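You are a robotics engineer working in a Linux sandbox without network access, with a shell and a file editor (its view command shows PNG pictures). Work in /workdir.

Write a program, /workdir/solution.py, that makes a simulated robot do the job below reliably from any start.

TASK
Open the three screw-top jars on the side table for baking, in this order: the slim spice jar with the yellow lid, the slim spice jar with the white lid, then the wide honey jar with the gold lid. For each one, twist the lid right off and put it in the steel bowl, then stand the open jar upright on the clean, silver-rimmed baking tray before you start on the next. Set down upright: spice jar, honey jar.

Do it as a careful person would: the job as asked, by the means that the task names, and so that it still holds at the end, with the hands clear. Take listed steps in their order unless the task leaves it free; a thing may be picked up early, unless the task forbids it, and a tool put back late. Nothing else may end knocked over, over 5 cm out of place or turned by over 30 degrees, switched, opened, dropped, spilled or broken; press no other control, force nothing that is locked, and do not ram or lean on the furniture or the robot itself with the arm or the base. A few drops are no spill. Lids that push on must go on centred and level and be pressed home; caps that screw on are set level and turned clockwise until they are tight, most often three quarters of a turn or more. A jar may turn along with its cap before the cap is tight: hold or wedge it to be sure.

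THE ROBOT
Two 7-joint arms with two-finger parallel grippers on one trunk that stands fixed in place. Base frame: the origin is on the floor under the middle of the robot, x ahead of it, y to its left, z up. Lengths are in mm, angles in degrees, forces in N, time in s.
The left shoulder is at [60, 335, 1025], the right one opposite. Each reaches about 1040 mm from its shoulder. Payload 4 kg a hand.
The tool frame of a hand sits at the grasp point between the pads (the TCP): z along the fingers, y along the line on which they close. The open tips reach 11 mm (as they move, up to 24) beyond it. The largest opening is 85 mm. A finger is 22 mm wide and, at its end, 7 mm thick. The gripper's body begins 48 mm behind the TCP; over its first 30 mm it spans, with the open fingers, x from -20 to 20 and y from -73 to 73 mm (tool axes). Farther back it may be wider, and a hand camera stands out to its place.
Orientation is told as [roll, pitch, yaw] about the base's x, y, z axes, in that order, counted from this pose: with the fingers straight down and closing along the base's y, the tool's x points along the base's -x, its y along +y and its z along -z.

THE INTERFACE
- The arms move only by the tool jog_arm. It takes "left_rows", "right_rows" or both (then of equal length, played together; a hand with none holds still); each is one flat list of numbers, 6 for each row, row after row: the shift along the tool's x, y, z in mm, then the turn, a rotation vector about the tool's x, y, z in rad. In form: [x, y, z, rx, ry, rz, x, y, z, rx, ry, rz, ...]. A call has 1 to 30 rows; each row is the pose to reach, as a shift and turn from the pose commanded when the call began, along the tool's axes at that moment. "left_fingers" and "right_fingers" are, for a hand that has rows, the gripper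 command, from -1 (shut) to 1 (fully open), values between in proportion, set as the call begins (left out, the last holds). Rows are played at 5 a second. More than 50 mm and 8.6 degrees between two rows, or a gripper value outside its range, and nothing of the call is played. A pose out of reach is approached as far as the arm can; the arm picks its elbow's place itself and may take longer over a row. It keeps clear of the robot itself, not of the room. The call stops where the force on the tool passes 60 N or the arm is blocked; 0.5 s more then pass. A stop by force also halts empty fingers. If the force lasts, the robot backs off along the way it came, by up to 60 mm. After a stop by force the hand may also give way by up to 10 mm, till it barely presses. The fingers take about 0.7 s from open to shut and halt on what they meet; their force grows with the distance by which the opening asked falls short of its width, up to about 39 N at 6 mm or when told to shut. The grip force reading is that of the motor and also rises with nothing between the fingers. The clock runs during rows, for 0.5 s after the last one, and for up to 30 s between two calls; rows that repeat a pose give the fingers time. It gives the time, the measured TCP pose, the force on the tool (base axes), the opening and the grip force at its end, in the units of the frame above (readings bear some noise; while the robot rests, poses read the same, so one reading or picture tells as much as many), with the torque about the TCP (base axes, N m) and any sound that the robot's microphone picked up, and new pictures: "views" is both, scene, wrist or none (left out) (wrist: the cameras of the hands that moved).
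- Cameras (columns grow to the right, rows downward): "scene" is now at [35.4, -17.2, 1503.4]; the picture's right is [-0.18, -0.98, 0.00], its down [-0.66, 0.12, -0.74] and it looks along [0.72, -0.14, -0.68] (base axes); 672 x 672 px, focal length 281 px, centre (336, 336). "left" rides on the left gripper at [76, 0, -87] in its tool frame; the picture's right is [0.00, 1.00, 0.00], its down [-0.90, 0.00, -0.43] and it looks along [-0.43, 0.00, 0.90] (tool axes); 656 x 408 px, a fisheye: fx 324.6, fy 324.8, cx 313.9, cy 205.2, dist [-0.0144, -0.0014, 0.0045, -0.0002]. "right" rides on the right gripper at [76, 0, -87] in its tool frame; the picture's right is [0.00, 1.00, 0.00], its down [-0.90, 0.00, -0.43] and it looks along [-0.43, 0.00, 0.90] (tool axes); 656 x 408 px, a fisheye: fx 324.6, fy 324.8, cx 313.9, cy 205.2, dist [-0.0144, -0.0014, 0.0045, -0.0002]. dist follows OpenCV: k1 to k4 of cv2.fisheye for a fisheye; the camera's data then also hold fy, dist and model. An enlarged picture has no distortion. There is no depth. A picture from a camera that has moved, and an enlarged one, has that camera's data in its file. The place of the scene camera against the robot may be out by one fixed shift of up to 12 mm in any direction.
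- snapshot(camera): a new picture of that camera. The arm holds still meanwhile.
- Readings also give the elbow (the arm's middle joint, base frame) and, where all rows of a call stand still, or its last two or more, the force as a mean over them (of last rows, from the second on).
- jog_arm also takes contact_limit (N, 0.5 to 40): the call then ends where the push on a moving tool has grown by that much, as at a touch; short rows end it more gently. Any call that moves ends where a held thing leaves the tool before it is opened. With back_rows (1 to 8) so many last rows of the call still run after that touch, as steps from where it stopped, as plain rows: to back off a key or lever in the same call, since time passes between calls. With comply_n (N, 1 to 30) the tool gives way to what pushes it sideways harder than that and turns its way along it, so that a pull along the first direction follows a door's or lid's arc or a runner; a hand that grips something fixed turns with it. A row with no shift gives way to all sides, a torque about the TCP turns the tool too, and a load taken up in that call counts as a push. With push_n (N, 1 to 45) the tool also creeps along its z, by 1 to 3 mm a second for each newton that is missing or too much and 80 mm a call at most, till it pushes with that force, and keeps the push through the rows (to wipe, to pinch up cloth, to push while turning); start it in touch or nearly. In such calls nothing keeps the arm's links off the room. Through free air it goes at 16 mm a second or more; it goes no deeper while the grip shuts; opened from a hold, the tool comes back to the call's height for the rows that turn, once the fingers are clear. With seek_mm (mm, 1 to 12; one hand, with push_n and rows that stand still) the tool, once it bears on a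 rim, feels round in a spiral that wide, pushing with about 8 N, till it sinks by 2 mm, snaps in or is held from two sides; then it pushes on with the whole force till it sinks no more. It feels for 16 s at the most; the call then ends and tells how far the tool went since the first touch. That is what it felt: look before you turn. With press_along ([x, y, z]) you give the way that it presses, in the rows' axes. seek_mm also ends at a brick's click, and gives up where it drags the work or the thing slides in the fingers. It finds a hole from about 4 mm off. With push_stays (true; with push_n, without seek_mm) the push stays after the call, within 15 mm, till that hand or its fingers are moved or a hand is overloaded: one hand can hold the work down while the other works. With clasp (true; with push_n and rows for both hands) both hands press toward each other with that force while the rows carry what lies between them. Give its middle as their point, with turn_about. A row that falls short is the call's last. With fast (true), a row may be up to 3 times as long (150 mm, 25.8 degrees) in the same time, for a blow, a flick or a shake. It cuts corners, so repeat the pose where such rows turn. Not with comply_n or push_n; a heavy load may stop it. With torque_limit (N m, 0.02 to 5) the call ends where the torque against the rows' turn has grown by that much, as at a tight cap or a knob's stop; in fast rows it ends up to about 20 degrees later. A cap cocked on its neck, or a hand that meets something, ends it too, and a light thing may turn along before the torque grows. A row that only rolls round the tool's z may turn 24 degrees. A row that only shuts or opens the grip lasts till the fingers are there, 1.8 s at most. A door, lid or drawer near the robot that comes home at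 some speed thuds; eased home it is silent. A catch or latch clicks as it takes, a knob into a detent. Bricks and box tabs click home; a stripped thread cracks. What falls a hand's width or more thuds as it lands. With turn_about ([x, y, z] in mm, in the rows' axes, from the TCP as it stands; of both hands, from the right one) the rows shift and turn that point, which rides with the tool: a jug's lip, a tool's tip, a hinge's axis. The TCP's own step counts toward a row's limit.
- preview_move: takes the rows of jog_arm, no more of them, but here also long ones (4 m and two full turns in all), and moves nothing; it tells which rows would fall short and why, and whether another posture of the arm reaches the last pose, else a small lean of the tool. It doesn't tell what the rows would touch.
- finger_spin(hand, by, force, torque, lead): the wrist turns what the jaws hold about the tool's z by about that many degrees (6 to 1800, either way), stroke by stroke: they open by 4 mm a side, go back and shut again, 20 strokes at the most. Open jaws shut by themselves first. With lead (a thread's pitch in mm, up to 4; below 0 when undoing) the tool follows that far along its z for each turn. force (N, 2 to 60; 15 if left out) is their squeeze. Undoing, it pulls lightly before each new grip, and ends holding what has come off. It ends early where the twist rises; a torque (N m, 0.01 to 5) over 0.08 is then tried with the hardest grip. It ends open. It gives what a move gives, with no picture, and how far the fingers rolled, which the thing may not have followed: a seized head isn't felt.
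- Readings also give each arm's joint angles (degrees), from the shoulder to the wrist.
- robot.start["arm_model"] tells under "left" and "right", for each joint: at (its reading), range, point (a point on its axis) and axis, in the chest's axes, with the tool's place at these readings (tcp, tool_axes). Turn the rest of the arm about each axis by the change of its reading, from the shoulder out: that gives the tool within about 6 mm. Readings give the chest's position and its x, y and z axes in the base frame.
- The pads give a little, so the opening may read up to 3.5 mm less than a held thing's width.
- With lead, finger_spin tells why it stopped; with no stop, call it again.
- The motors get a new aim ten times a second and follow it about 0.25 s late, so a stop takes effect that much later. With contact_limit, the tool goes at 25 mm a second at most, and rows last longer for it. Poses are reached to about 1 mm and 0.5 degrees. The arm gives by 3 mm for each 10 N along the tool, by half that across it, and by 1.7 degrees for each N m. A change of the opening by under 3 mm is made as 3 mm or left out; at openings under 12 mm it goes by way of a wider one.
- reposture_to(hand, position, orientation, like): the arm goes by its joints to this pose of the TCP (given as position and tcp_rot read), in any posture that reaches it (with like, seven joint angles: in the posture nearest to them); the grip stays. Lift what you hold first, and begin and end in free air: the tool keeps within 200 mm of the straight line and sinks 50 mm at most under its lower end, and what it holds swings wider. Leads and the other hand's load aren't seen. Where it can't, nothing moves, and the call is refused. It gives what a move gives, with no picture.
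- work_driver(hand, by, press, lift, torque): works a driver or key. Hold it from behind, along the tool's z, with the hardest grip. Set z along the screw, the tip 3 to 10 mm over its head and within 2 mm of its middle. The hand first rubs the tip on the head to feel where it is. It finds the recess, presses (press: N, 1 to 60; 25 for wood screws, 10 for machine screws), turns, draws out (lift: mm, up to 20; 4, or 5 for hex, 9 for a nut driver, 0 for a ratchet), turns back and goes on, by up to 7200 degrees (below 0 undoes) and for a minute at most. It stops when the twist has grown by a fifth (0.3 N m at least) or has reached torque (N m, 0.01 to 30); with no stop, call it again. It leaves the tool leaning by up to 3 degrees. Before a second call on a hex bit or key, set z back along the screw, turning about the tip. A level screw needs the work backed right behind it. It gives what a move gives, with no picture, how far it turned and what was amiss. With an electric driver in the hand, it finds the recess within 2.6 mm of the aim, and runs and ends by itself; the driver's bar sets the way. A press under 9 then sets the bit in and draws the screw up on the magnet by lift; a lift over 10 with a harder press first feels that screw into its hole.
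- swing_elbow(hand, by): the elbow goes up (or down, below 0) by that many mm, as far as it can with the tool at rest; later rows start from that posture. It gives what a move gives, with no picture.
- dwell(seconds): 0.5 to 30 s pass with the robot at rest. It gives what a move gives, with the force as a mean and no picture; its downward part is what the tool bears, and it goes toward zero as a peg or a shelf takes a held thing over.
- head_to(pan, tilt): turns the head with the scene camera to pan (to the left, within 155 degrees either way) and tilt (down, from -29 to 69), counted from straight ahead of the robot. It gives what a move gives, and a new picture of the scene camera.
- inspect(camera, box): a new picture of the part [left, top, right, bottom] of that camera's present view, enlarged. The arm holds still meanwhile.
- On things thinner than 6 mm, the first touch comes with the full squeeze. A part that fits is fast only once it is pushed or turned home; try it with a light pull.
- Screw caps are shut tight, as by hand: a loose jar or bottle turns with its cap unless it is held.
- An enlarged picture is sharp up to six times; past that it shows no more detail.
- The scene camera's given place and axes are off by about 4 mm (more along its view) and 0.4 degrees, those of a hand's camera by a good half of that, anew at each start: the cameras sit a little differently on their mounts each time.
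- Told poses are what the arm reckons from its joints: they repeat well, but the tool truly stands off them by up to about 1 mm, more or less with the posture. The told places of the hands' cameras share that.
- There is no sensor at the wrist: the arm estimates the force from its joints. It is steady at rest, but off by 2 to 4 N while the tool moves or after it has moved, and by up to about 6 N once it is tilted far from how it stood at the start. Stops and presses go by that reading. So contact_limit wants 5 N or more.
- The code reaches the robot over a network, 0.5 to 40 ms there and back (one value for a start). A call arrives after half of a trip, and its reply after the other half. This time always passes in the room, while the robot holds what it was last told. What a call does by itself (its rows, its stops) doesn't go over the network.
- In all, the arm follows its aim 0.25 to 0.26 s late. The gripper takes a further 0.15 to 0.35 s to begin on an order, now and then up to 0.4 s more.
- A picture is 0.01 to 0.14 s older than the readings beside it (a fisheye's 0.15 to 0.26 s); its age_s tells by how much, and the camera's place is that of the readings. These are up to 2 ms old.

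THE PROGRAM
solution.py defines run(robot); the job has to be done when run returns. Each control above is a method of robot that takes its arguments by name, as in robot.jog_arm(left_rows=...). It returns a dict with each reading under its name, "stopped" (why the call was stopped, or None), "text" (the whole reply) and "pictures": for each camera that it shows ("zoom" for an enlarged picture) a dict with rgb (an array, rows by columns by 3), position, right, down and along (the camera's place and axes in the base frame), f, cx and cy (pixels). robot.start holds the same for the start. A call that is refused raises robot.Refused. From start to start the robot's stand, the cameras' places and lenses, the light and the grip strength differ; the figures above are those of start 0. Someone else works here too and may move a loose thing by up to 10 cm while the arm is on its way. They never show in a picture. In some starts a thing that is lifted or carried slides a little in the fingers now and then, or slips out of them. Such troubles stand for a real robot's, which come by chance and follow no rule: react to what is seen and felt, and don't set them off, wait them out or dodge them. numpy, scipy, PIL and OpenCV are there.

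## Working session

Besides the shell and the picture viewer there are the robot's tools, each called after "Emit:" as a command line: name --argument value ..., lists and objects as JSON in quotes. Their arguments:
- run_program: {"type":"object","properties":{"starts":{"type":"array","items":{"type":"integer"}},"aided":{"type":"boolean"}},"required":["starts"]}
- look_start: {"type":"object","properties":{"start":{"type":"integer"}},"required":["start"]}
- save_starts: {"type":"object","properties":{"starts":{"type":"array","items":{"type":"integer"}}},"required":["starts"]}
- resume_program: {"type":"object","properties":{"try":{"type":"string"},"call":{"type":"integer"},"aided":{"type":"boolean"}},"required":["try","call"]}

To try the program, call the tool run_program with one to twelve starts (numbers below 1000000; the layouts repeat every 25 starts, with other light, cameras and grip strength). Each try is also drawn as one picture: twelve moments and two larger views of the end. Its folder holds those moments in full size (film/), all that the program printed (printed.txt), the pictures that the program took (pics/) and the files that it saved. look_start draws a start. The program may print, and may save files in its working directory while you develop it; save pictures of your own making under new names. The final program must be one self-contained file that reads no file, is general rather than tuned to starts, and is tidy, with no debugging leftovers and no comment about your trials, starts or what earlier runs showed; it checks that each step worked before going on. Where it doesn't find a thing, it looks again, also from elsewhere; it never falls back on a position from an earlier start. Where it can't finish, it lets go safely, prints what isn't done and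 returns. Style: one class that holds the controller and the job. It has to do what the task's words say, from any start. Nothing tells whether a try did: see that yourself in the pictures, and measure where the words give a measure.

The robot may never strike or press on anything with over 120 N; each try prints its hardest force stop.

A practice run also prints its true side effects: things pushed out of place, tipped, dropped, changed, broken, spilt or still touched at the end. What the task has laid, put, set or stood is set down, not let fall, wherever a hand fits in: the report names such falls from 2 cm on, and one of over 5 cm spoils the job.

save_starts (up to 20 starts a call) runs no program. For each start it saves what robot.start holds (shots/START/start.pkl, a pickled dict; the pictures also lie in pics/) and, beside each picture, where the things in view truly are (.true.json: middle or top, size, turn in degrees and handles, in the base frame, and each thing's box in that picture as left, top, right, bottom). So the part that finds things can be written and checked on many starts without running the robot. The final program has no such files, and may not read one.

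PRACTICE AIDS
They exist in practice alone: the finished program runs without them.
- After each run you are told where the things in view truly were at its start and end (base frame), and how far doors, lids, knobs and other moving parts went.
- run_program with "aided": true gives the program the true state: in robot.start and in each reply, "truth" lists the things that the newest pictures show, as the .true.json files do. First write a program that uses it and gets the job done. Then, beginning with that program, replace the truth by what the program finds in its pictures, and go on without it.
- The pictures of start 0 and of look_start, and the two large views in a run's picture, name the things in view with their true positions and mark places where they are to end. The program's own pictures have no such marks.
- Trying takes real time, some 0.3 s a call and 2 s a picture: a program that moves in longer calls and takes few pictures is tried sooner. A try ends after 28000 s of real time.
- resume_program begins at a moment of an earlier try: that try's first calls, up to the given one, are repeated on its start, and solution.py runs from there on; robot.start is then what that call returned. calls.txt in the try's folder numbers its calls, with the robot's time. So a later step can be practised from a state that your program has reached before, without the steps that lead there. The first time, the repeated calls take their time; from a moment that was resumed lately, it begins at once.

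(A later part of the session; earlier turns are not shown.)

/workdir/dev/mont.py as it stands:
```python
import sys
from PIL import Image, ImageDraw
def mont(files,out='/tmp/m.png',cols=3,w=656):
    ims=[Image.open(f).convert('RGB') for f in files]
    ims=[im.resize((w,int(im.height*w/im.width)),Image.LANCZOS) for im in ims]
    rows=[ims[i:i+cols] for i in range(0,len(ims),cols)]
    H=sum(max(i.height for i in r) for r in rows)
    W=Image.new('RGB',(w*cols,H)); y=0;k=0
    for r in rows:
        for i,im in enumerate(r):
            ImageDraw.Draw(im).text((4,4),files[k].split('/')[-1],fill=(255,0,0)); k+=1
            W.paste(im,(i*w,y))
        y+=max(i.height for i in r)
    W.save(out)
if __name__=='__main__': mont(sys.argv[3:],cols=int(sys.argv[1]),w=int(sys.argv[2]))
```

Emit:
run_program --starts '[1,2,3,4,5,6]' --aided true

```text
start 1: the program ran to its end; ended at 221 s after 117 calls; force stops 0; side effects: none; picture: runs/007_start1/film.png
truly, at the start (base frame, mm): spice jar middle [620.0, 100.0, 740.0], turned 180.0 degrees; baking tray top [900.0, 50.0, 694.0], turned -90.0 degrees; spice jar middle [620.0, -30.0, 740.0], turned 180.0 degrees; honey jar middle [620.0, -160.0, 738.0], turned 180.0 degrees; lid middle [620.0, -160.0, 782.0], turned 180.0 degrees; lid middle [620.0, 100.0, 784.0], turned 180.0 degrees; lid middle [620.0, -30.0, 784.0], turned 180.0 degrees; steel bowl middle [620.0, 280.0, 720.0], turned 180.0 degrees
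truly, at the end (base frame, mm): spice jar middle [880.0, 151.0, 744.0], turned 180.0 degrees; baking tray top [900.0, 50.0, 694.0], turned -90.0 degrees; spice jar middle [880.0, 55.0, 744.0], turned 179.0 degrees; honey jar middle [879.0, -45.0, 742.0], turned 179.0 degrees; lid middle [621.0, 312.0, 711.0], turned -56.0 degrees; steel bowl middle [620.0, 280.0, 720.0], turned 180.0 degrees; lid middle [599.0, 268.0, 706.0], turned 32.0 degrees; lid middle [641.0, 267.0, 706.0], turned 33.0 degrees; cooling rack middle [820.0, 550.0, 699.0], turned -92.0 degrees; floured tray middle [897.0, -514.0, 707.0], turned 180.0 degrees; baking tray middle [900.0, 50.0, 699.0], turned -90.0 degrees
truly, parts that move: right low cupboard door turns from 0 (shut) to 108 (open) degrees: 0 at the start, 0 to 0 on the way, 0 at the end
p=stopped in row 6 (left hand): the force on the tool changed by as much as was asked; the commanded pose now lies on the row's line, as far along as the tool got
grip   t=201.4 left p=[620.7, 312.9, 732.7] r=[0.1, 0.4, 89.8] F=[-0.8, 0.7, -0.7] T=[-0.11, -0.16, 0.01] w=69.3 ff=0.0 q=[-20.  63. -43.  80.  47.  55.  56.] el=[ 408.  466. 1218.] stop=None
       t=202.8 left p=[620.1, 312.8, 803.3] r=[0.0, 0.3, 89.8] F=[-1.1, 0.5, -1.8] T=[-0.1, -0.19, -0.02] w=68.6 ff=0.1 q=[-21.  57. -46.  79.  43.  62.  59.] el=[ 384.  465. 1257.] stop=None
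       t=205.8 left p=[600.0, 310.3, 899.8] r=[0.1, 0.2, -179.6] F=[0.2, 0.7, 0.2] T=[-0.1, -0.01, -0.1] w=68.6 ff=0.0 q=[-14.  42. -29.  79.  21.  65. -18.] el=[ 328.  403. 1341.] stop=None
     [('lid', [599.0, 268.0, 706.0], 32.0, 0), ('lid', [641.0, 267.0, 706.0], 33.0, 0), ('lid', [621.0, 312.0, 711.0], -56.0, 13), ('steel bowl', [620.0, 280.0, 720.0], 180.0, 0)]
lift   t=207.3 right p=[589.5, 89.9, 770.8] r=[0.1, 78.0, -168.0] F=[-0.9, -0.1, -5.8] T=[0.12, -0.07, -0.12] w=67.7 ff=41.6 q=[ 58.  73.   2. 103. -46. -74.   2.] el=[ 277.    9. 1148.] stop=None
carry  t=211.2 right p=[880.4, -43.0, 771.6] r=[0.2, 78.0, -167.9] F=[-2.0, -2.7, -3.9] T=[0.16, 0.11, 0.22] w=67.7 ff=42.1 q=[ 30.  79.  12.  72. -17. -46.  -4.] el=[ 422. -131. 1104.] stop=None
     [('honey jar', [880.0, -43.0, 773.0], 179.0, 1)]
set    t=214.0 right p=[879.9, -44.4, 740.4] r=[0.4, 78.1, -167.7] F=[-0.7, 0.4, -1.9] T=[0.09, -0.06, -0.08] w=67.7 ff=41.9 q=[ 29.  83.  12.  69. -17. -48.  -4.] el=[ 427. -131. 1076.] stop=stopped in row 10 (right hand): the force on the tool changed by as much as was asked; the commanded pose now lies on the row's line, as far along as the tool got
grip   t=215.9 right p=[880.1, -45.3, 739.7] r=[0.3, 78.0, -167.9] F=[-0.4, -0.2, 0.1] T=[0.15, 0.18, -0.03] w=85.1 ff=0.0 q=[ 29.  83.  12.  69. -17. -48.  -4.] el=[ 427. -131. 1076.] stop=None
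       t=217.5 right p=[822.8, -57.5, 762.0] r=[0.3, 78.0, -167.8] F=[1.5, -0.8, -0.2] T=[0.14, 0.25, 0.16] w=85.1 ff=0.0 q=[ 31.  77.  11.  85. -16. -57.  -6.] el=[ 414. -123. 1120.] stop=None
       t=219.0 right p=[782.9, -66.7, 872.1] r=[0.5, 78.0, -167.6] F=[1.8, -0.3, -1.1] T=[0.13, -0.04, 0.1] w=85.1 ff=0.1 q=[ 33.  61.  12. 100. -15. -57.  -5.] el=[ 372. -136. 1229.] stop=None
       t=221.0 right p=[621.2, -330.7, 899.2] r=[-1.1, 70.3, -170.7] F=[-0.7, 0.2, -0.2] T=[0.06, 0.13, -0.13] w=85.1 ff=0.1 q=[  4.  47.  21. 139.  25. -80. -13.] el=[ 370. -314. 1308.] stop=None

start 2: the program ran to its end; ended at 238 s after 132 calls; force stops 0; side effects: none; picture: runs/007_start2/film.png
truly, at the start (base frame, mm): spice jar middle [620.0, 50.0, 740.0], turned 180.0 degrees; baking tray top [900.0, 0.0, 694.0], turned -90.0 degrees; spice jar middle [620.0, -80.0, 740.0], turned 180.0 degrees; honey jar middle [620.0, -210.0, 738.0], turned 180.0 degrees; lid middle [620.0, -210.0, 782.0], turned 180.0 degrees; lid middle [620.0, 50.0, 784.0], turned 180.0 degrees; lid middle [620.0, -80.0, 784.0], turned 180.0 degrees; steel bowl middle [620.0, 230.0, 720.0], turned 180.0 degrees
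truly, at the end (base frame, mm): spice jar middle [881.0, 100.0, 744.0], turned 180.0 degrees; baking tray top [900.0, 0.0, 694.0], turned -90.0 degrees; spice jar middle [880.0, 5.0, 744.0], turned 179.0 degrees; honey jar middle [880.0, -95.0, 742.0], turned 180.0 degrees; lid middle [620.0, 260.0, 710.0], turned 33.0 degrees; steel bowl middle [620.0, 230.0, 720.0], turned -179.0 degrees; lid middle [596.0, 217.0, 706.0], turned 124.0 degrees; lid middle [643.0, 216.0, 706.0], turned 33.0 degrees; cooling rack middle [820.0, 500.0, 699.0], turned -92.0 degrees; floured tray middle [897.0, -564.0, 707.0], turned 180.0 degrees; baking tray middle [900.0, 0.0, 699.0], turned -90.0 degrees
truly, parts that move: right low cupboard door turns from 0 (shut) to 108 (open) degrees: 0 at the start, 0 to 0 on the way, 0 at the end
p=stopped in row 7 (left hand): the force on the tool changed by as much as was asked; the commanded pose now lies on the row's line, as far along as the tool got
grip   t=219.0 left p=[619.9, 261.2, 728.0] r=[0.0, -0.2, 90.0] F=[-1.8, -1.6, -0.6] T=[0.1, -0.3, 0.21] w=68.9 ff=0.0 q=[-14.  64. -41.  80.  47.  55.  51.] el=[ 422.  427. 1217.] stop=None
       t=220.3 left p=[619.2, 262.6, 796.7] r=[-0.1, -0.2, 90.1] F=[0.0, 0.9, 0.7] T=[-0.24, 0.23, 0.07] w=68.9 ff=0.1 q=[-15.  58. -44.  78.  42.  61.  54.] el=[ 398.  429. 1255.] stop=None
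       t=223.1 left p=[600.2, 258.7, 900.2] r=[0.2, 0.0, 179.9] F=[-0.8, -0.1, 2.2] T=[-0.13, 0.11, 0.1] w=68.9 ff=0.1 q=[ -7.  42. -27.  77.  19.  65. -22.] el=[ 336.  372. 1340.] stop=None
     [('lid', [596.0, 217.0, 706.0], 124.0, 0), ('lid', [643.0, 216.0, 706.0], 33.0, 0), ('lid', [620.0, 260.0, 710.0], 33.0, 11), ('steel bowl', [620.0, 230.0, 720.0], -179.0, 0)]
lift   t=224.5 right p=[590.3, 38.9, 770.9] r=[0.6, 78.1, -167.5] F=[-1.7, 0.0, -5.8] T=[0.21, -0.15, 0.11] w=68.0 ff=41.3 q=[ 69.  75.  22. 111. -45. -65. -19.] el=[ 209.   50. 1128.] stop=None
carry  t=228.4 right p=[879.8, -93.8, 771.0] r=[0.6, 78.1, -167.6] F=[-3.8, -1.1, -4.4] T=[0.02, 0.11, 0.23] w=68.0 ff=41.4 q=[ 35.  81.  32.  77. -12. -48. -26.] el=[ 403.  -94. 1085.] stop=None
     [('honey jar', [880.0, -94.0, 773.0], 180.0, 0)]
set    t=231.1 right p=[880.5, -94.1, 740.2] r=[-1.4, 78.1, -169.2] F=[-3.2, -1.3, -1.4] T=[0.1, 0.14, 0.34] w=68.0 ff=40.9 q=[ 34.  85.  31.  74. -13. -48. -26.] el=[ 410.  -98. 1059.] stop=stopped in row 10 (right hand): the force on the tool changed by as much as was asked; the commanded pose now lies on the row's line, as far along as the tool got
grip   t=233.2 right p=[880.1, -95.3, 739.4] r=[-1.6, 77.8, -169.4] F=[-3.0, -0.4, 0.3] T=[0.01, 0.17, 0.27] w=85.3 ff=0.1 q=[ 34.  85.  30.  74. -13. -48. -26.] el=[ 410.  -99. 1060.] stop=None
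       t=234.6 right p=[821.9, -106.6, 762.4] r=[-1.7, 77.7, -169.4] F=[-1.7, -1.8, 0.0] T=[0.12, 0.12, 0.34] w=85.3 ff=0.1 q=[ 37.  79.  30.  90. -12. -58. -27.] el=[ 393.  -84. 1100.] stop=None
       t=235.9 right p=[782.0, -115.3, 872.2] r=[-1.5, 77.7, -169.3] F=[-2.7, -1.0, -1.1] T=[0.1, -0.08, 0.32] w=85.3 ff=0.0 q=[ 40.  64.  32. 105.  -6. -58. -28.] el=[ 353.  -90. 1209.] stop=None
       t=237.9 right p=[620.5, -329.6, 898.9] r=[-0.4, 70.2, -170.5] F=[-1.5, 0.0, -0.7] T=[0.24, 0.05, 0.19] w=85.3 ff=0.1 q=[ 20.  54.  42. 140.  26. -87. -29.] el=[ 384. -223. 1271.] stop=None

start 3: the program ran to its end; ended at 238 s after 126 calls; force stops 0; side effects: none; picture: runs/007_start3/film.png
truly, at the start (base frame, mm): spice jar middle [670.0, 50.0, 740.0], turned 180.0 degrees; baking tray top [950.0, 0.0, 694.0], turned -90.0 degrees; spice jar middle [670.0, -80.0, 740.0], turned 180.0 degrees; honey jar middle [670.0, -210.0, 738.0], turned 180.0 degrees; lid middle [670.0, -210.0, 782.0], turned 180.0 degrees; lid middle [670.0, 50.0, 784.0], turned 180.0 degrees; lid middle [670.0, -80.0, 784.0], turned 180.0 degrees; steel bowl middle [670.0, 230.0, 720.0], turned 180.0 degrees
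truly, at the end (base frame, mm): spice jar middle [930.0, 100.0, 744.0], turned 180.0 degrees; baking tray top [950.0, 0.0, 694.0], turned -90.0 degrees; spice jar middle [931.0, 6.0, 744.0], turned 180.0 degrees; honey jar middle [930.0, -94.0, 742.0], turned 179.0 degrees; lid middle [671.0, 261.0, 710.0], turned -57.0 degrees; steel bowl middle [670.0, 231.0, 720.0], turned 180.0 degrees; lid middle [648.0, 218.0, 706.0], turned 32.0 degrees; lid middle [693.0, 217.0, 706.0], turned 122.0 degrees; cooling rack middle [870.0, 500.0, 699.0], turned -92.0 degrees; baking tray middle [950.0, 0.0, 699.0], turned -90.0 degrees
truly, parts that move: right low cupboard door turns from 0 (shut) to 108 (open) degrees: 0 at the start, 0 to 0 on the way, 0 at the end
n row 7 (left hand): the force on the tool changed by as much as was asked; the commanded pose now lies on the row's line, as far along as the tool got
grip   t=218.2 left p=[670.2, 262.8, 729.4] r=[-0.2, 0.2, 90.2] F=[1.5, -2.7, -1.5] T=[0.41, 0.19, -0.01] w=69.2 ff=0.1 q=[-12.  68. -41.  67.  44.  60.  58.] el=[ 438.  416. 1188.] stop=None
       t=219.6 left p=[670.5, 263.0, 799.2] r=[-0.2, 0.2, 90.2] F=[0.5, -2.7, -1.2] T=[0.36, -0.03, -0.1] w=69.2 ff=0.1 q=[-12.  62. -43.  65.  41.  67.  60.] el=[ 420.  415. 1226.] stop=None
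       t=222.3 left p=[650.5, 259.9, 900.6] r=[0.1, -0.1, 180.0] F=[1.0, -4.1, -0.5] T=[0.63, 0.16, -0.1] w=69.2 ff=0.0 q=[ -6.  48. -26.  64.  20.  72. -20.] el=[ 371.  366. 1306.] stop=None
     [('lid', [648.0, 218.0, 706.0], 32.0, 0), ('lid', [693.0, 217.0, 706.0], 122.0, 0), ('lid', [671.0, 261.0, 710.0], -57.0, 11), ('steel bowl', [670.0, 231.0, 720.0], 180.0, 0)]
lift   t=224.4 right p=[641.3, 39.7, 771.4] r=[-1.2, 77.8, -169.1] F=[-1.0, 1.3, -8.2] T=[0.22, -0.32, -0.31] w=67.6 ff=38.8 q=[  9.  96. -58. 103.  -4. -98.  58.] el=[ 474. -270.  983.] stop=None
carry  t=228.3 right p=[930.6, -95.1, 772.6] r=[1.7, 78.2, -166.5] F=[-2.1, 1.4, -6.9] T=[0.15, -0.15, -0.28] w=67.6 ff=39.4 q=[ -5.  94. -54.  62.   4. -44.  54.] el=[ 478. -373. 1002.] stop=None
     [('honey jar', [931.0, -95.0, 774.0], 179.0, 0)]
set    t=231.3 right p=[929.8, -94.7, 740.6] r=[0.3, 78.3, -167.8] F=[-1.1, 0.8, -3.2] T=[0.15, -0.2, -0.2] w=67.6 ff=39.4 q=[ -4.  98. -54.  59.   8. -44.  52.] el=[ 476. -369.  975.] stop=stopped in row 11 (right hand): the force on the tool changed by as much as was asked; the commanded pose now lies on the row's line, as far along as the tool got
grip   t=233.2 right p=[930.0, -94.7, 739.6] r=[0.2, 78.2, -167.9] F=[-0.4, 0.6, -1.2] T=[0.14, -0.07, -0.21] w=85.3 ff=0.0 q=[ -4.  98. -54.  59.   8. -44.  52.] el=[ 476. -369.  974.] stop=None
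       t=234.6 right p=[872.1, -108.2, 761.8] r=[-0.3, 77.9, -168.2] F=[-2.2, 0.4, -2.4] T=[0.32, -0.22, -0.16] w=85.3 ff=0.1 q=[-10.  94. -54.  77.   6. -54.  54.] el=[ 473. -409. 1004.] stop=None
       t=235.9 right p=[832.8, -115.6, 872.7] r=[-0.4, 77.9, -168.3] F=[-1.3, -0.2, -2.1] T=[0.25, -0.24, -0.14] w=85.3 ff=0.0 q=[-14.  80. -57.  93.  -5. -59.  59.] el=[ 460. -437. 1101.] stop=None
       t=237.9 right p=[619.6, -329.6, 898.7] r=[0.5, 70.0, -169.3] F=[-1.8, 0.6, -1.6] T=[0.17, -0.09, -0.21] w=85.3 ff=0.0 q=[-50.  67. -58. 137.   1. -65.  56.] el=[ 302. -629. 1196.] stop=None

start 4: the program ran to its end; ended at 238 s after 129 calls; force stops 0; side effects: none; picture: runs/007_start4/film.png
truly, at the start (base frame, mm): spice jar middle [620.0, 100.0, 740.0], turned 180.0 degrees; baking tray top [900.0, 50.0, 694.0], turned -90.0 degrees; spice jar middle [620.0, -30.0, 740.0], turned 180.0 degrees; honey jar middle [620.0, -160.0, 738.0], turned 180.0 degrees; lid middle [620.0, -160.0, 782.0], turned 180.0 degrees; lid middle [620.0, -30.0, 784.0], turned 180.0 degrees; steel bowl middle [620.0, 280.0, 720.0], turned 180.0 degrees; lid middle [620.0, 100.0, 784.0], turned 180.0 degrees
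truly, at the end (base frame, mm): spice jar middle [880.0, 150.0, 744.0], turned 177.0 degrees; baking tray top [900.0, 50.0, 694.0], turned -90.0 degrees; spice jar middle [880.0, 55.0, 744.0], turned 180.0 degrees; honey jar middle [879.0, -46.0, 742.0], turned 177.0 degrees; lid middle [621.0, 313.0, 711.0], turned 32.0 degrees; steel bowl middle [620.0, 280.0, 720.0], turned -180.0 degrees; lid middle [599.0, 269.0, 706.0], turned 123.0 degrees; lid middle [641.0, 268.0, 706.0], turned 30.0 degrees; cooling rack middle [820.0, 550.0, 699.0], turned -92.0 degrees; floured tray middle [897.0, -514.0, 707.0], turned 180.0 degrees; baking tray middle [900.0, 50.0, 699.0], turned -90.0 degrees
truly, parts that move: right low cupboard door turns from 0 (shut) to 108 (open) degrees: 0 at the start, 0 to 0 on the way, 0 at the end
1. 1220.] stop=stopped in row 5 (left hand): the force on the tool changed by as much as was asked; the commanded pose now lies on the row's line, as far along as the tool got
grip   t=221.2 left p=[620.5, 312.6, 732.8] r=[0.1, -0.1, 90.0] F=[-0.1, -0.3, 2.2] T=[0.19, -0.25, -0.01] w=68.8 ff=0.0 q=[-20.  63. -42.  80.  47.  55.  56.] el=[ 409.  461. 1220.] stop=None
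       t=222.5 left p=[619.9, 313.1, 803.0] r=[0.0, -0.1, 90.1] F=[0.2, -1.6, -0.3] T=[0.2, -0.13, -0.03] w=68.8 ff=0.0 q=[-21.  57. -45.  79.  42.  62.  59.] el=[ 384.  460. 1259.] stop=None
       t=225.4 left p=[600.5, 309.0, 900.2] r=[0.0, 0.2, 179.9] F=[2.3, -1.3, -0.3] T=[0.2, 0.27, 0.07] w=68.8 ff=0.1 q=[-13.  42. -27.  78.  20.  65. -17.] el=[ 328.  398. 1342.] stop=None
     [('lid', [599.0, 269.0, 706.0], 123.0, 0), ('lid', [621.0, 313.0, 711.0], 32.0, 14), ('lid', [641.0, 268.0, 706.0], 30.0, 0), ('steel bowl', [620.0, 280.0, 720.0], -180.0, 0)]
lift   t=226.8 right p=[590.0, 89.3, 773.7] r=[-0.7, 77.8, -168.6] F=[2.8, 0.6, -1.8] T=[-0.2, 0.45, 0.26] w=67.2 ff=41.5 q=[ 58.  72.   2. 103. -46. -73.   2.] el=[ 276.    8. 1152.] stop=None
carry  t=229.9 right p=[880.1, -45.5, 772.0] r=[0.0, 78.3, -167.9] F=[3.2, 0.9, -1.1] T=[-0.13, 0.6, 0.27] w=67.2 ff=41.9 q=[ 29.  79.  13.  72. -16. -47.  -4.] el=[ 423. -132. 1104.] stop=None
     [('honey jar', [879.0, -46.0, 767.0], 177.0, 4)]
set    t=232.6 right p=[879.6, -45.1, 747.9] r=[-0.6, 77.7, -168.6] F=[3.9, 2.0, 2.3] T=[-0.21, 0.85, 0.15] w=67.2 ff=41.7 q=[ 29.  82.  12.  70. -17. -47.  -4.] el=[ 426. -132. 1085.] stop=stopped in row 10 (right hand): the force on the tool changed by as much as was asked; the commanded pose now lies on the row's line, as far along as the tool got
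grip   t=233.7 right p=[879.7, -45.0, 748.2] r=[-0.5, 77.8, -168.6] F=[2.6, 0.3, 4.5] T=[-0.23, 0.7, 0.35] w=84.8 ff=0.1 q=[ 29.  82.  12.  70. -17. -47.  -4.] el=[ 426. -131. 1085.] stop=None
       t=235.0 right p=[821.6, -56.8, 770.5] r=[0.0, 78.0, -168.1] F=[4.0, 2.5, 4.3] T=[-0.18, 0.66, -0.03] w=84.8 ff=0.1 q=[ 31.  76.  12.  86. -16. -57.  -6.] el=[ 411. -123. 1128.] stop=None
       t=236.5 right p=[782.7, -65.0, 880.6] r=[0.2, 78.1, -167.9] F=[4.0, 2.7, 3.2] T=[-0.22, 0.57, 0.1] w=84.8 ff=0.1 q=[ 33.  60.  12. 100. -15. -56.  -5.] el=[ 368. -137. 1236.] stop=None
       t=238.5 right p=[619.6, -330.1, 900.5] r=[0.7, 69.8, -169.6] F=[4.6, 1.6, 3.3] T=[-0.26, 0.69, 0.15] w=84.8 ff=0.0 q=[  5.  46.  20. 139.  23. -79. -12.] el=[ 366. -311. 1313.] stop=None

start 5: the program ran to its end; ended at 232 s after 126 calls; force stops 0; side effects: none; picture: runs/007_start5/film.png
truly, at the start (base frame, mm): spice jar middle [620.0, 50.0, 740.0], turned 180.0 degrees; baking tray top [900.0, 0.0, 694.0], turned -90.0 degrees; spice jar middle [620.0, -80.0, 740.0], turned 180.0 degrees; honey jar middle [620.0, -210.0, 738.0], turned 180.0 degrees; lid middle [620.0, 50.0, 784.0], turned 180.0 degrees; lid middle [620.0, -210.0, 782.0], turned 180.0 degrees; steel bowl middle [620.0, 230.0, 720.0], turned 180.0 degrees; lid middle [620.0, -80.0, 784.0], turned 180.0 degrees
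truly, at the end (base frame, mm): spice jar middle [880.0, 100.0, 744.0], turned 179.0 degrees; baking tray top [900.0, 0.0, 694.0], turned -90.0 degrees; spice jar middle [881.0, 5.0, 744.0], turned 179.0 degrees; honey jar middle [880.0, -94.0, 742.0], turned 180.0 degrees; lid middle [621.0, 261.0, 709.0], turned -58.0 degrees; steel bowl middle [620.0, 232.0, 720.0], turned 180.0 degrees; lid middle [597.0, 217.0, 706.0], turned 32.0 degrees; lid middle [643.0, 216.0, 706.0], turned 122.0 degrees; cooling rack middle [820.0, 500.0, 699.0], turned -92.0 degrees; floured tray middle [897.0, -564.0, 707.0], turned 180.0 degrees; baking tray middle [900.0, 0.0, 699.0], turned -90.0 degrees
truly, parts that move: right low cupboard door turns from 0 (shut) to 108 (open) degrees: 0 at the start, 0 to 0 on the way, 0 at the end
ped in row 7 (left hand): the force on the tool changed by as much as was asked; the commanded pose now lies on the row's line, as far along as the tool got
grip   t=214.6 left p=[620.0, 262.6, 726.6] r=[0.0, -0.1, 89.7] F=[-1.3, -1.3, 2.2] T=[0.17, -0.27, -0.01] w=69.2 ff=0.0 q=[-14.  63. -40.  80.  46.  54.  52.] el=[ 422.  426. 1217.] stop=None
       t=216.0 left p=[619.8, 263.1, 797.5] r=[-0.1, -0.1, 89.7] F=[0.7, -0.8, 1.1] T=[0.17, 0.02, -0.21] w=69.2 ff=0.1 q=[-15.  57. -44.  78.  42.  61.  55.] el=[ 397.  428. 1257.] stop=None
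       t=218.9 left p=[600.4, 259.6, 898.9] r=[0.3, -0.1, -179.8] F=[0.1, -0.3, 2.0] T=[0.1, -0.12, -0.15] w=69.2 ff=0.0 q=[ -7.  42. -26.  77.  18.  65. -21.] el=[ 336.  370. 1340.] stop=None
     [('lid', [597.0, 217.0, 706.0], 32.0, 0), ('lid', [643.0, 216.0, 706.0], 122.0, 0), ('lid', [621.0, 261.0, 709.0], -58.0, 11), ('steel bowl', [620.0, 232.0, 720.0], 180.0, 0)]
lift   t=220.3 right p=[590.5, 39.7, 770.8] r=[-1.2, 78.1, -169.2] F=[-1.2, -1.8, -4.4] T=[-0.04, 0.1, 0.11] w=68.0 ff=39.0 q=[ 70.  76.  23. 111. -45. -65. -20.] el=[ 208.   50. 1128.] stop=None
carry  t=223.5 right p=[879.8, -95.6, 770.4] r=[1.1, 78.0, -166.9] F=[-2.0, -2.3, -4.5] T=[0.09, 0.01, 0.19] w=68.0 ff=39.2 q=[ 35.  81.  32.  77. -12. -48. -27.] el=[ 404.  -95. 1085.] stop=None
     [('honey jar', [879.0, -96.0, 773.0], 180.0, 0)]
set    t=226.3 right p=[880.8, -93.6, 739.8] r=[1.5, 78.0, -166.6] F=[-1.2, -1.0, -0.9] T=[-0.07, 0.08, 0.05] w=68.0 ff=39.0 q=[ 35.  85.  31.  74. -14. -48. -25.] el=[ 408.  -96. 1057.] stop=stopped in row 10 (right hand): the force on the tool changed by as much as was asked; the commanded pose now lies on the row's line, as far along as the tool got
grip   t=227.4 right p=[880.3, -93.8, 740.1] r=[1.4, 78.0, -166.6] F=[-1.5, -1.5, 0.2] T=[0.01, 0.02, 0.03] w=85.1 ff=0.0 q=[ 35.  85.  31.  74. -14. -48. -25.] el=[ 408.  -96. 1058.] stop=None
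       t=228.8 right p=[822.9, -106.1, 762.6] r=[1.4, 78.0, -166.6] F=[-0.8, -2.7, 0.8] T=[0.03, 0.03, 0.17] w=85.1 ff=0.0 q=[ 38.  80.  30.  89. -13. -57. -26.] el=[ 392.  -81. 1097.] stop=None
       t=230.4 right p=[784.0, -115.3, 872.8] r=[1.5, 78.0, -166.6] F=[-0.9, -2.5, -0.3] T=[0.07, -0.04, 0.24] w=85.1 ff=0.0 q=[ 41.  64.  33. 104.  -6. -58. -28.] el=[ 351.  -86. 1205.] stop=None
       t=232.4 right p=[619.7, -329.8, 898.8] r=[-1.0, 70.1, -171.0] F=[-0.7, -1.8, -0.1] T=[0.03, -0.09, 0.1] w=85.1 ff=0.2 q=[ 19.  53.  42. 140.  26. -87. -29.] el=[ 383. -224. 1272.] stop=None

start 6: the program ran to its end; ended at 250 s after 138 calls; force stops 0; side effects: none; picture: runs/007_start6/film.png
truly, at the start (base frame, mm): spice jar middle [670.0, 50.0, 740.0], turned 180.0 degrees; baking tray top [950.0, 0.0, 694.0], turned -90.0 degrees; spice jar middle [670.0, -80.0, 740.0], turned 180.0 degrees; honey jar middle [670.0, -210.0, 738.0], turned 180.0 degrees; lid middle [670.0, 50.0, 784.0], turned 180.0 degrees; lid middle [670.0, -210.0, 782.0], turned 180.0 degrees; lid middle [670.0, -80.0, 784.0], turned 180.0 degrees; steel bowl middle [670.0, 230.0, 720.0], turned 180.0 degrees
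truly, at the end (base frame, mm): spice jar middle [930.0, 100.0, 744.0], turned 180.0 degrees; baking tray top [950.0, 0.0, 694.0], turned -90.0 degrees; spice jar middle [929.0, 7.0, 744.0], turned 178.0 degrees; honey jar middle [929.0, -95.0, 742.0], turned 177.0 degrees; lid middle [670.0, 259.0, 710.0], turned 30.0 degrees; steel bowl middle [670.0, 229.0, 720.0], turned -179.0 degrees; lid middle [648.0, 215.0, 706.0], turned 123.0 degrees; lid middle [692.0, 215.0, 706.0], turned 121.0 degrees; cooling rack middle [870.0, 500.0, 699.0], turned -92.0 degrees; baking tray middle [950.0, 0.0, 699.0], turned -90.0 degrees
truly, parts that move: right low cupboard door turns from 0 (shut) to 108 (open) degrees: 0 at the start, 0 to 0 on the way, 0 at the end
pped in row 6 (left hand): the force on the tool changed by as much as was asked; the commanded pose now lies on the row's line, as far along as the tool got
grip   t=231.6 left p=[669.8, 262.0, 730.4] r=[-0.2, 0.2, 89.8] F=[-1.6, -1.3, 0.9] T=[0.13, -0.21, 0.11] w=69.2 ff=0.1 q=[-12.  67. -41.  67.  44.  60.  58.] el=[ 438.  414. 1190.] stop=None
       t=233.0 left p=[670.1, 262.0, 800.2] r=[0.0, 0.3, 89.8] F=[-0.5, -0.6, 2.7] T=[0.15, 0.07, 0.01] w=69.2 ff=0.0 q=[-12.  62. -43.  65.  40.  67.  60.] el=[ 419.  413. 1227.] stop=None
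       t=236.0 left p=[650.8, 258.9, 900.8] r=[-0.2, -0.1, -179.8] F=[-1.5, -0.6, 2.8] T=[0.06, -0.28, 0.04] w=69.2 ff=0.1 q=[ -5.  48. -25.  64.  20.  72. -19.] el=[ 371.  362. 1307.] stop=None
     [('lid', [648.0, 215.0, 706.0], 123.0, 0), ('lid', [692.0, 215.0, 706.0], 121.0, 0), ('lid', [670.0, 259.0, 710.0], 30.0, 11), ('steel bowl', [670.0, 229.0, 720.0], -179.0, 0)]
lift   t=237.4 right p=[639.9, 39.0, 788.1] r=[-0.1, 78.1, -167.9] F=[-1.7, 0.9, -2.9] T=[-0.06, 0.19, -0.13] w=67.2 ff=35.5 q=[ 11.  92. -56. 105.  -7. -98.  54.] el=[ 475. -260. 1015.] stop=None
carry  t=241.3 right p=[930.6, -95.8, 771.5] r=[-0.8, 77.9, -168.7] F=[-3.6, 0.6, -1.6] T=[-0.14, 0.33, 0.09] w=67.2 ff=35.3 q=[ -4.  92. -51.  62.   3. -44.  51.] el=[ 479. -369. 1011.] stop=None
     [('honey jar', [928.0, -96.0, 751.0], 177.0, 3)]
set    t=242.9 right p=[930.3, -94.9, 763.5] r=[-0.7, 77.7, -168.7] F=[-2.9, 1.7, 2.0] T=[-0.28, 0.57, -0.03] w=67.2 ff=35.3 q=[ -4.  93. -51.  61.   4. -43.  51.] el=[ 479. -366. 1007.] stop=stopped in row 5 (right hand): the force on the tool changed by as much as was asked; the commanded pose now lies on the row's line, as far along as the tool got
grip   t=244.8 right p=[930.1, -94.8, 762.3] r=[-0.3, 78.2, -168.2] F=[-2.5, -0.5, 4.0] T=[-0.07, 0.43, 0.27] w=84.8 ff=0.1 q=[ -4.  94. -51.  61.   5. -44.  50.] el=[ 479. -366. 1003.] stop=None
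       t=246.2 right p=[871.8, -107.1, 785.3] r=[-0.3, 78.1, -168.3] F=[-1.2, 0.5, 2.0] T=[0.08, 0.28, 0.17] w=84.8 ff=0.1 q=[ -8.  89. -50.  79.   3. -55.  51.] el=[ 475. -400. 1039.] stop=None
       t=247.5 right p=[832.8, -115.2, 895.6] r=[-0.5, 78.1, -168.5] F=[-1.6, 2.0, 4.0] T=[-0.1, 0.54, -0.14] w=84.8 ff=0.1 q=[-12.  75. -54.  93.  -7. -58.  55.] el=[ 455. -425. 1137.] stop=None
       t=249.5 right p=[619.2, -328.1, 901.6] r=[0.2, 70.0, -170.0] F=[-1.4, 1.1, 2.6] T=[-0.14, 0.4, 0.02] w=84.8 ff=0.0 q=[-47.  63. -54. 138.   2. -65.  50.] el=[ 308. -608. 1220.] stop=None
```

```bash
cd /workdir; for s in 1 2 3 4 5 6; do echo == $s; grep -E 'MOVED|SOUND|STOP' runs/007_start$s/printed.txt | cut -c1-200; done; for s in 4 6; do echo == $s; grep -A1 -E '^(carry|bowl)' runs/007_start$s/printed.txt | grep -v '^--'| sed 's/ q=.*//; s/ r=\[[^]]*\]//; s/ T=\[[^]]*\]//'; done; python3 - <<'E'
import json,numpy as np
for s in range(1,7):
    L=open(f'runs/007_start{s}/printed.txt').read().split('\n')
    import re
    out=[]
    def g(l): 
        p=eval(re.search(r'p=(\[.*?\])',l).group(1)); F=eval(re.search(r'F=(\[.*?\])',l).group(1)); return np.array(p),np.array(F)
    for i,l in enumerate(L):
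        if l.startswith('over'): out.append('\n  ')
        if l.startswith('pull'):
            (pl,Fl),(pr,Fr),(pl0,Fl0),(pr0,Fr0)=g(l),g(L[i+1]),g(L[i-2]),g(L[i-1])
            out.append(f'[{pl[2]-pl0[2]:.1f} {pr[2]-pr0[2]:.1f} F{Fl[2]-Fl0[2]:.1f} {Fr[2]-Fr0[2]:.1f}]')
    print(s,' '.join(out))
E
```

```text
== 1
== 2
== 3
== 4
== 5
== 6
== 4
bowl   t=71.3 left p=[600.2, 278.9, 860.0] F=[1.8, -1.5, 1.9] w=38.7 ff=43.1
     [('lid', [600.0, 279.0, 843.0], 122.0, 0), ('steel bowl', [620.0, 280.0, 720.0], 180.0, 0)]
carry  t=84.3 right p=[880.3, 148.9, 771.4] F=[3.6, 1.8, 1.5] w=41.2 ff=42.4
     [('spice jar', [880.0, 148.0, 771.0], 177.0, 1)]
bowl   t=134.5 left p=[600.8, 279.6, 858.5] F=[-0.7, -2.0, 1.1] w=38.7 ff=43.7
     [('lid', [601.0, 280.0, 842.0], 30.0, 0), ('steel bowl', [620.0, 280.0, 720.0], 180.0, 0), ('lid', [599.0, 269.0, 706.0], 122.0, 0)]
carry  t=148.8 right p=[879.7, 55.9, 772.2] F=[3.2, 2.1, 4.0] w=41.6 ff=42.8
     [('spice jar', [880.0, 56.0, 776.0], 180.0, 1), ('baking tray', [900.0, 50.0, 699.0], -90.0, 0)]
carry  t=168.2 right p=[589.2, 89.9, 750.9] F=[3.6, 1.3, -0.4] w=67.2 ff=40.9
     [('honey jar', [588.0, 89.0, 751.0], 177.0, 3), ('lid', [586.0, 89.0, 795.0], 177.0, 3)]
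bowl   t=214.5 left p=[599.9, 280.1, 859.7] F=[1.4, -3.1, -0.3] w=59.1 ff=43.1
     [('lid', [599.0, 280.0, 846.0], 123.0, 1), ('steel bowl', [620.0, 280.0, 720.0], 180.0, 0), ('lid', [599.0, 269.0, 706.0], 122.0, 0), ('lid', [641.0, 268.0, 706.0], 30.0, 0)]
carry  t=229.9 right p=[880.1, -45.5, 772.0] F=[3.2, 0.9, -1.1] w=67.2 ff=41.9
     [('honey jar', [879.0, -46.0, 767.0], 177.0, 4)]
== 6
bowl   t=70.4 left p=[649.1, 229.4, 860.3] F=[1.7, 0.1, 0.7] w=38.8 ff=35.9
     [('lid', [649.0, 229.0, 843.0], 124.0, 1), ('steel bowl', [670.0, 230.0, 720.0], 180.0, 0)]
carry  t=83.1 right p=[930.0, 99.9, 773.5] F=[-0.6, -1.3, 2.5] w=41.6 ff=35.4
     [('spice jar', [930.0, 100.0, 778.0], 180.0, 0)]
carry  t=100.9 right p=[639.9, 40.3, 751.0] F=[-2.0, -0.9, 2.4] w=41.2 ff=35.3
     [('spice jar', [639.0, 41.0, 740.0], 177.0, 0), ('lid', [639.0, 41.0, 785.0], 177.0, 0)]
bowl   t=146.2 left p=[650.0, 228.9, 860.1] F=[1.9, -2.1, 0.9] w=38.8 ff=35.6
     [('lid', [649.0, 229.0, 844.0], 121.0, 1), ('steel bowl', [670.0, 229.0, 720.0], -180.0, 0), ('lid', [648.0, 216.0, 706.0], 123.0, 0)]
carry  t=159.1 right p=[930.4, 6.2, 772.5] F=[-2.7, 0.9, 2.1] w=41.2 ff=34.8
     [('spice jar', [929.0, 7.0, 762.0], 178.0, 0), ('baking tray', [950.0, 0.0, 699.0], -90.0, 0)]
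carry  t=179.1 right p=[640.2, 39.7, 753.5] F=[-0.8, -2.5, 6.8] w=67.2 ff=35.6
     [('honey jar', [638.0, 40.0, 738.0], 178.0, 0), ('lid', [638.0, 40.0, 783.0], 178.0, 0)]
bowl   t=224.6 left p=[649.4, 228.9, 859.9] F=[0.7, -1.8, 0.3] w=59.2 ff=35.5
     [('lid', [649.0, 229.0, 845.0], 121.0, 1), ('steel bowl', [670.0, 229.0, 720.0], -180.0, 0), ('lid', [648.0, 216.0, 706.0], 123.0, 0), ('lid', [691.0, 216.0, 706.0], 120.0, 0)]
carry  t=241.3 right p=[930.6, -95.8, 771.5] F=[-3.6, 0.6, -1.6] w=67.2 ff=35.3
     [('honey jar', [928.0, -96.0, 751.0], 177.0, 3)]
1 
   [2.8 3.1 F-5.6 3.0] [5.3 0.0 F-0.3 0.0] 
   [2.6 2.8 F-4.8 3.2] [5.2 0.0 F-0.7 0.0] 
   [2.8 2.8 F-6.2 3.0] [4.9 0.1 F-1.3 0.6]
2 
   [2.3 2.2 F-7.6 1.7] [2.3 2.1 F-5.6 1.6] [4.9 0.0 F1.5 0.3] 
   [2.3 2.3 F-4.9 4.2] [4.3 0.2 F-1.4 -0.2] 
   [2.3 1.8 F-4.6 5.6] [2.4 2.3 F-7.5 4.7] [5.0 0.1 F-0.9 0.1]
3 
   [2.5 2.7 F-4.6 1.6] [4.6 0.0 F-0.4 -0.1] 
   [3.1 2.9 F-5.8 4.9] [2.3 2.0 F-7.7 3.3] [5.4 0.0 F-0.6 -0.1] 
   [2.7 2.6 F-7.3 6.4] [4.3 -0.1 F-0.5 -0.5]
4 
   [2.9 3.1 F-6.0 3.8] [3.2 2.8 F-5.9 2.1] [4.6 0.0 F-0.3 0.0] 
   [1.8 1.6 F-9.1 3.2] [5.6 0.0 F-0.8 0.4] 
   [2.7 2.7 F-7.3 6.4] [3.5 1.2 F-2.2 2.4] [4.9 0.0 F-1.8 1.1]
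5 
   [2.9 2.8 F-6.8 3.8] [4.2 0.2 F-1.5 -0.6] 
   [2.1 1.9 F-5.7 3.4] [2.5 2.6 F-4.0 3.6] [4.6 0.0 F-1.4 0.0] 
   [1.8 1.9 F-8.2 7.5] [4.8 0.0 F0.5 -0.1]
6 
   [1.5 1.5 F-6.6 0.5] [3.0 2.6 F-5.8 3.3] [4.6 0.0 F1.3 -0.6] 
   [1.8 1.8 F-5.9 1.2] [2.4 2.1 F-4.4 0.7] [4.7 0.0 F-0.6 0.1] 
   [1.5 1.2 F-8.9 2.4] [1.4 1.7 F-6.2 2.2] [4.8 0.0 F-0.2 -0.4]
```

```bash
cd /workdir; ls runs/007_start6/pics/*.png | xargs -n1 basename | tr '\n' ' '; python3 dev/mont.py 4 480 $(ls runs/007_start6/pics/*.png | grep -v 000_ | grep -v scene| grep -v zoom | sed -n '10,33p')
```

```text
000_left.png 000_right.png 000_scene.png 005_scene.png 006_zoom.png 007_right.png 008_right.png 011_right.png 013_left.png 043_right.png 044_left.png 052_left.png 054_right.png 060_right.png 061_right.png 062_right.png 065_right.png 069_right.png 071_left.png 100_right.png 101_left.png 108_left.png 110_right.png 115_right.png 116_right.png 117_right.png 120_right.png 123_right.png 126_left.png 152_right.png 153_left.png 160_left.png 163_right.png 167_right.png 169_zoom.png 
```

View /tmp/m.png

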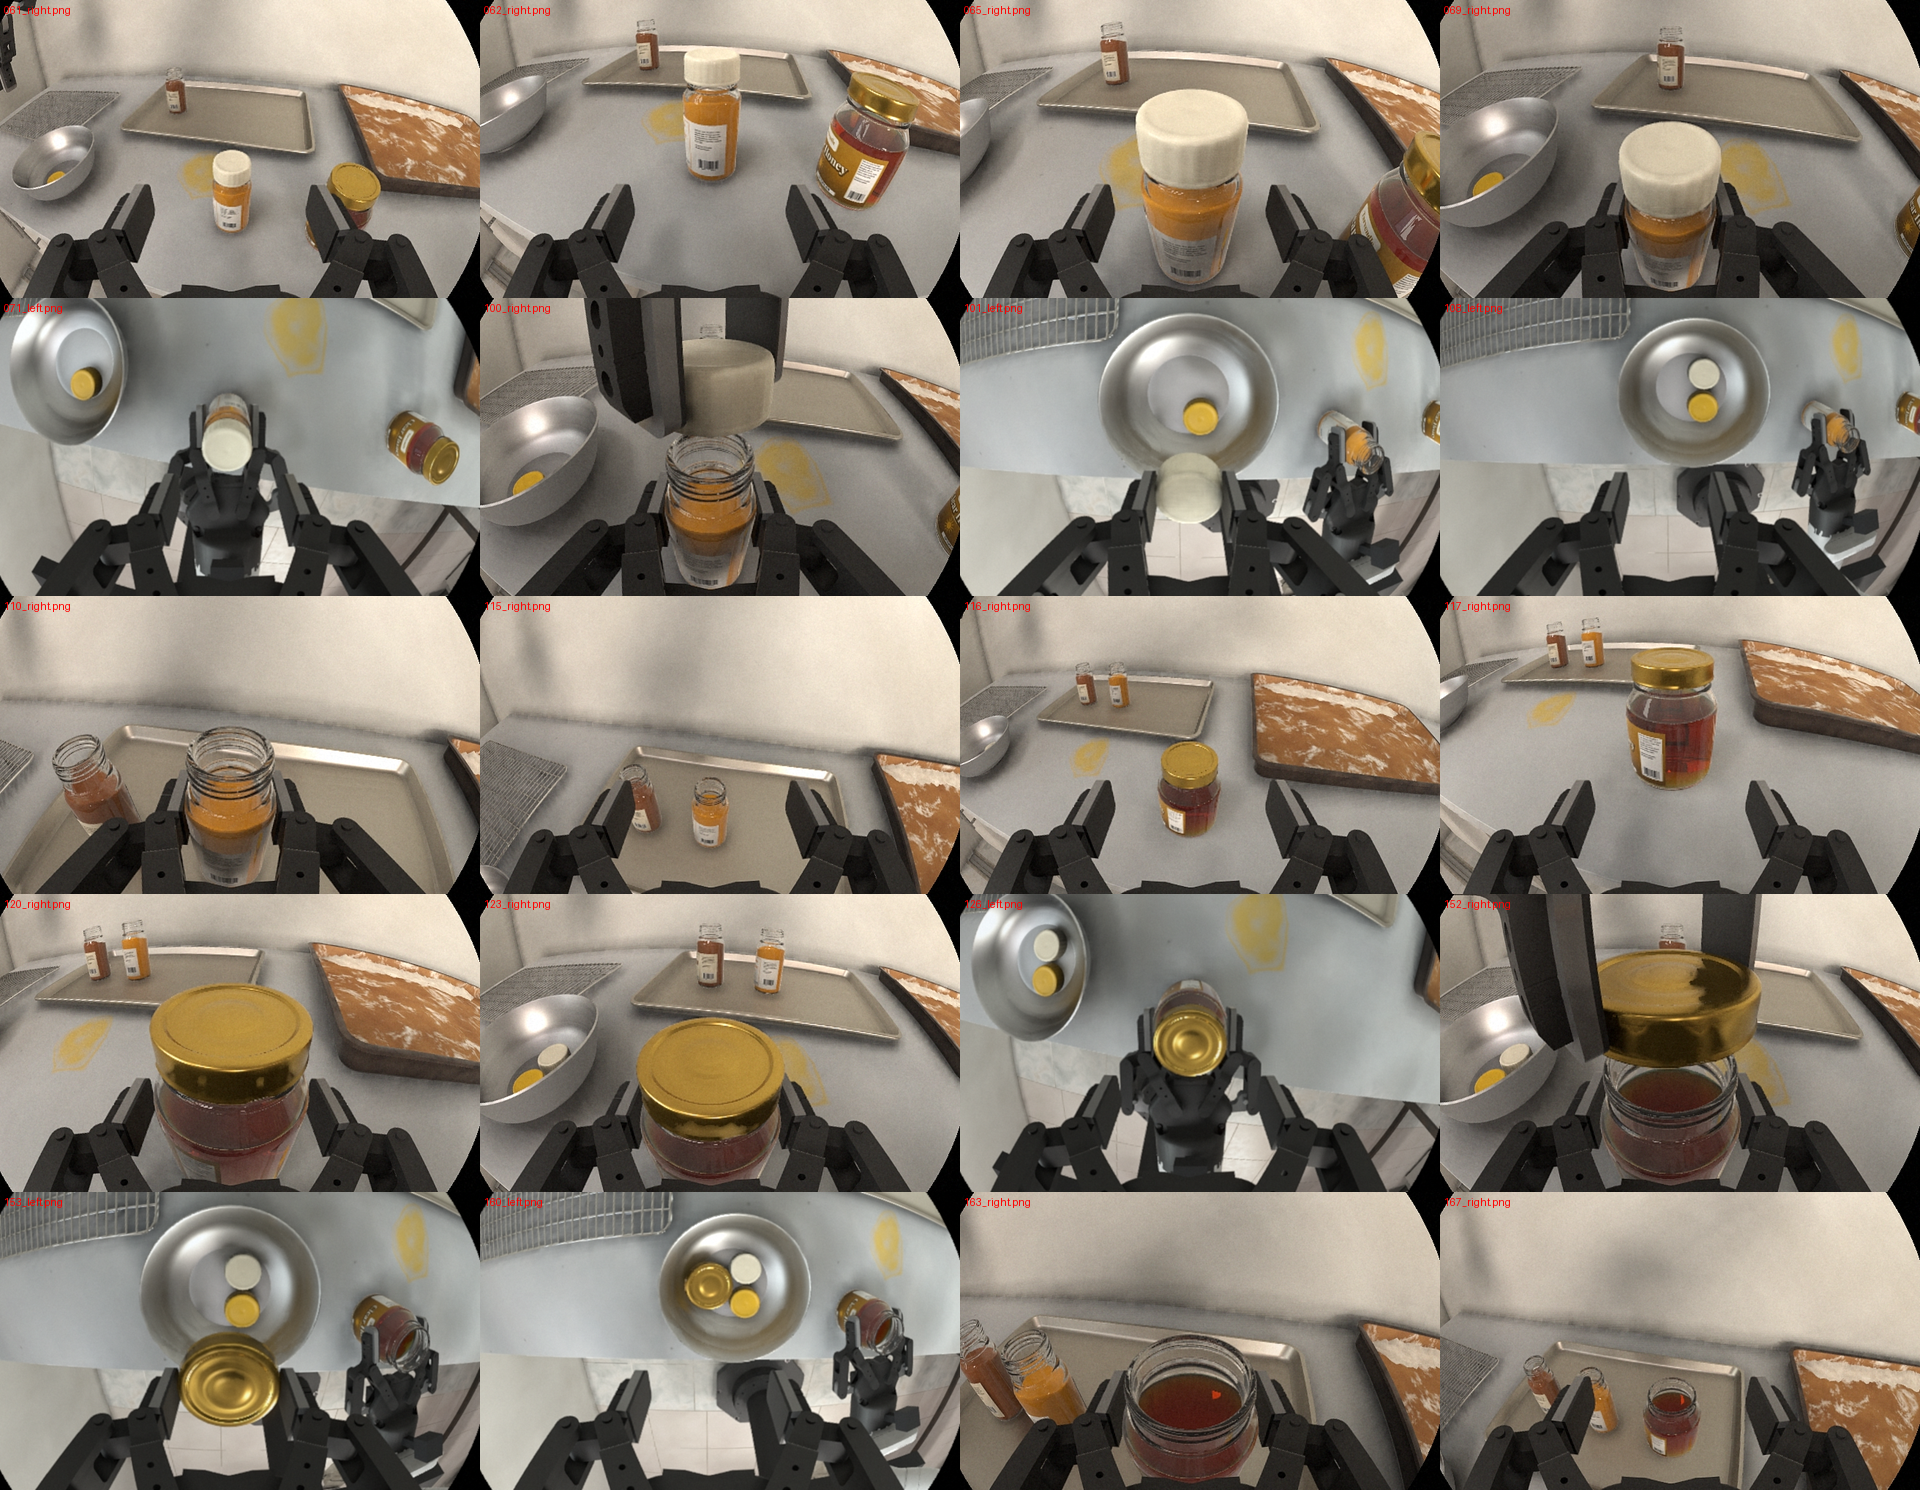

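```bash
cd /workdir; python3 dev/mont.py 3 672 runs/007_start{1,2,3,4}/pics/006_zoom.png runs/007_start6/pics/169_zoom.png runs/007_start5/pics/005_scene.png; cat runs/007_start1/pics/006_zoom.json; for s in 1 2 3 4 5 6; do cat runs/007_start$s/pics/005_scene.json | grep -o '"f": [0-9.]*'; done; cat runs/007_start2/pics/007_right.json
```

```text
{"position": [29.4, -0.0, 1491.6], "right": [-0.0001, -1.0, 0.0], "down": [-0.7671, 0.0001, -0.6415], "along": [0.6415, 0.0, -0.7671], "f": 745.0, "cx": 352.8, "cy": 383.6, "age_s": 0.036}"f": 266.1
"f": 315.7
"f": 260.1
"f": 264.0
"f": 348.6
"f": 294.2
{"position": [443.5, 13.3, 941.9], "right": [0.202, -0.9794, 0.0007], "down": [-0.5919, -0.1226, -0.7966], "along": [0.7802, 0.1606, -0.6045], "f": 324.6, "cx": 313.9, "cy": 205.2, "fy": 324.8, "dist": [-0.0144, -0.0014, 0.0045, -0.0002], "model": "fisheye", "age_s": 0.189}
```

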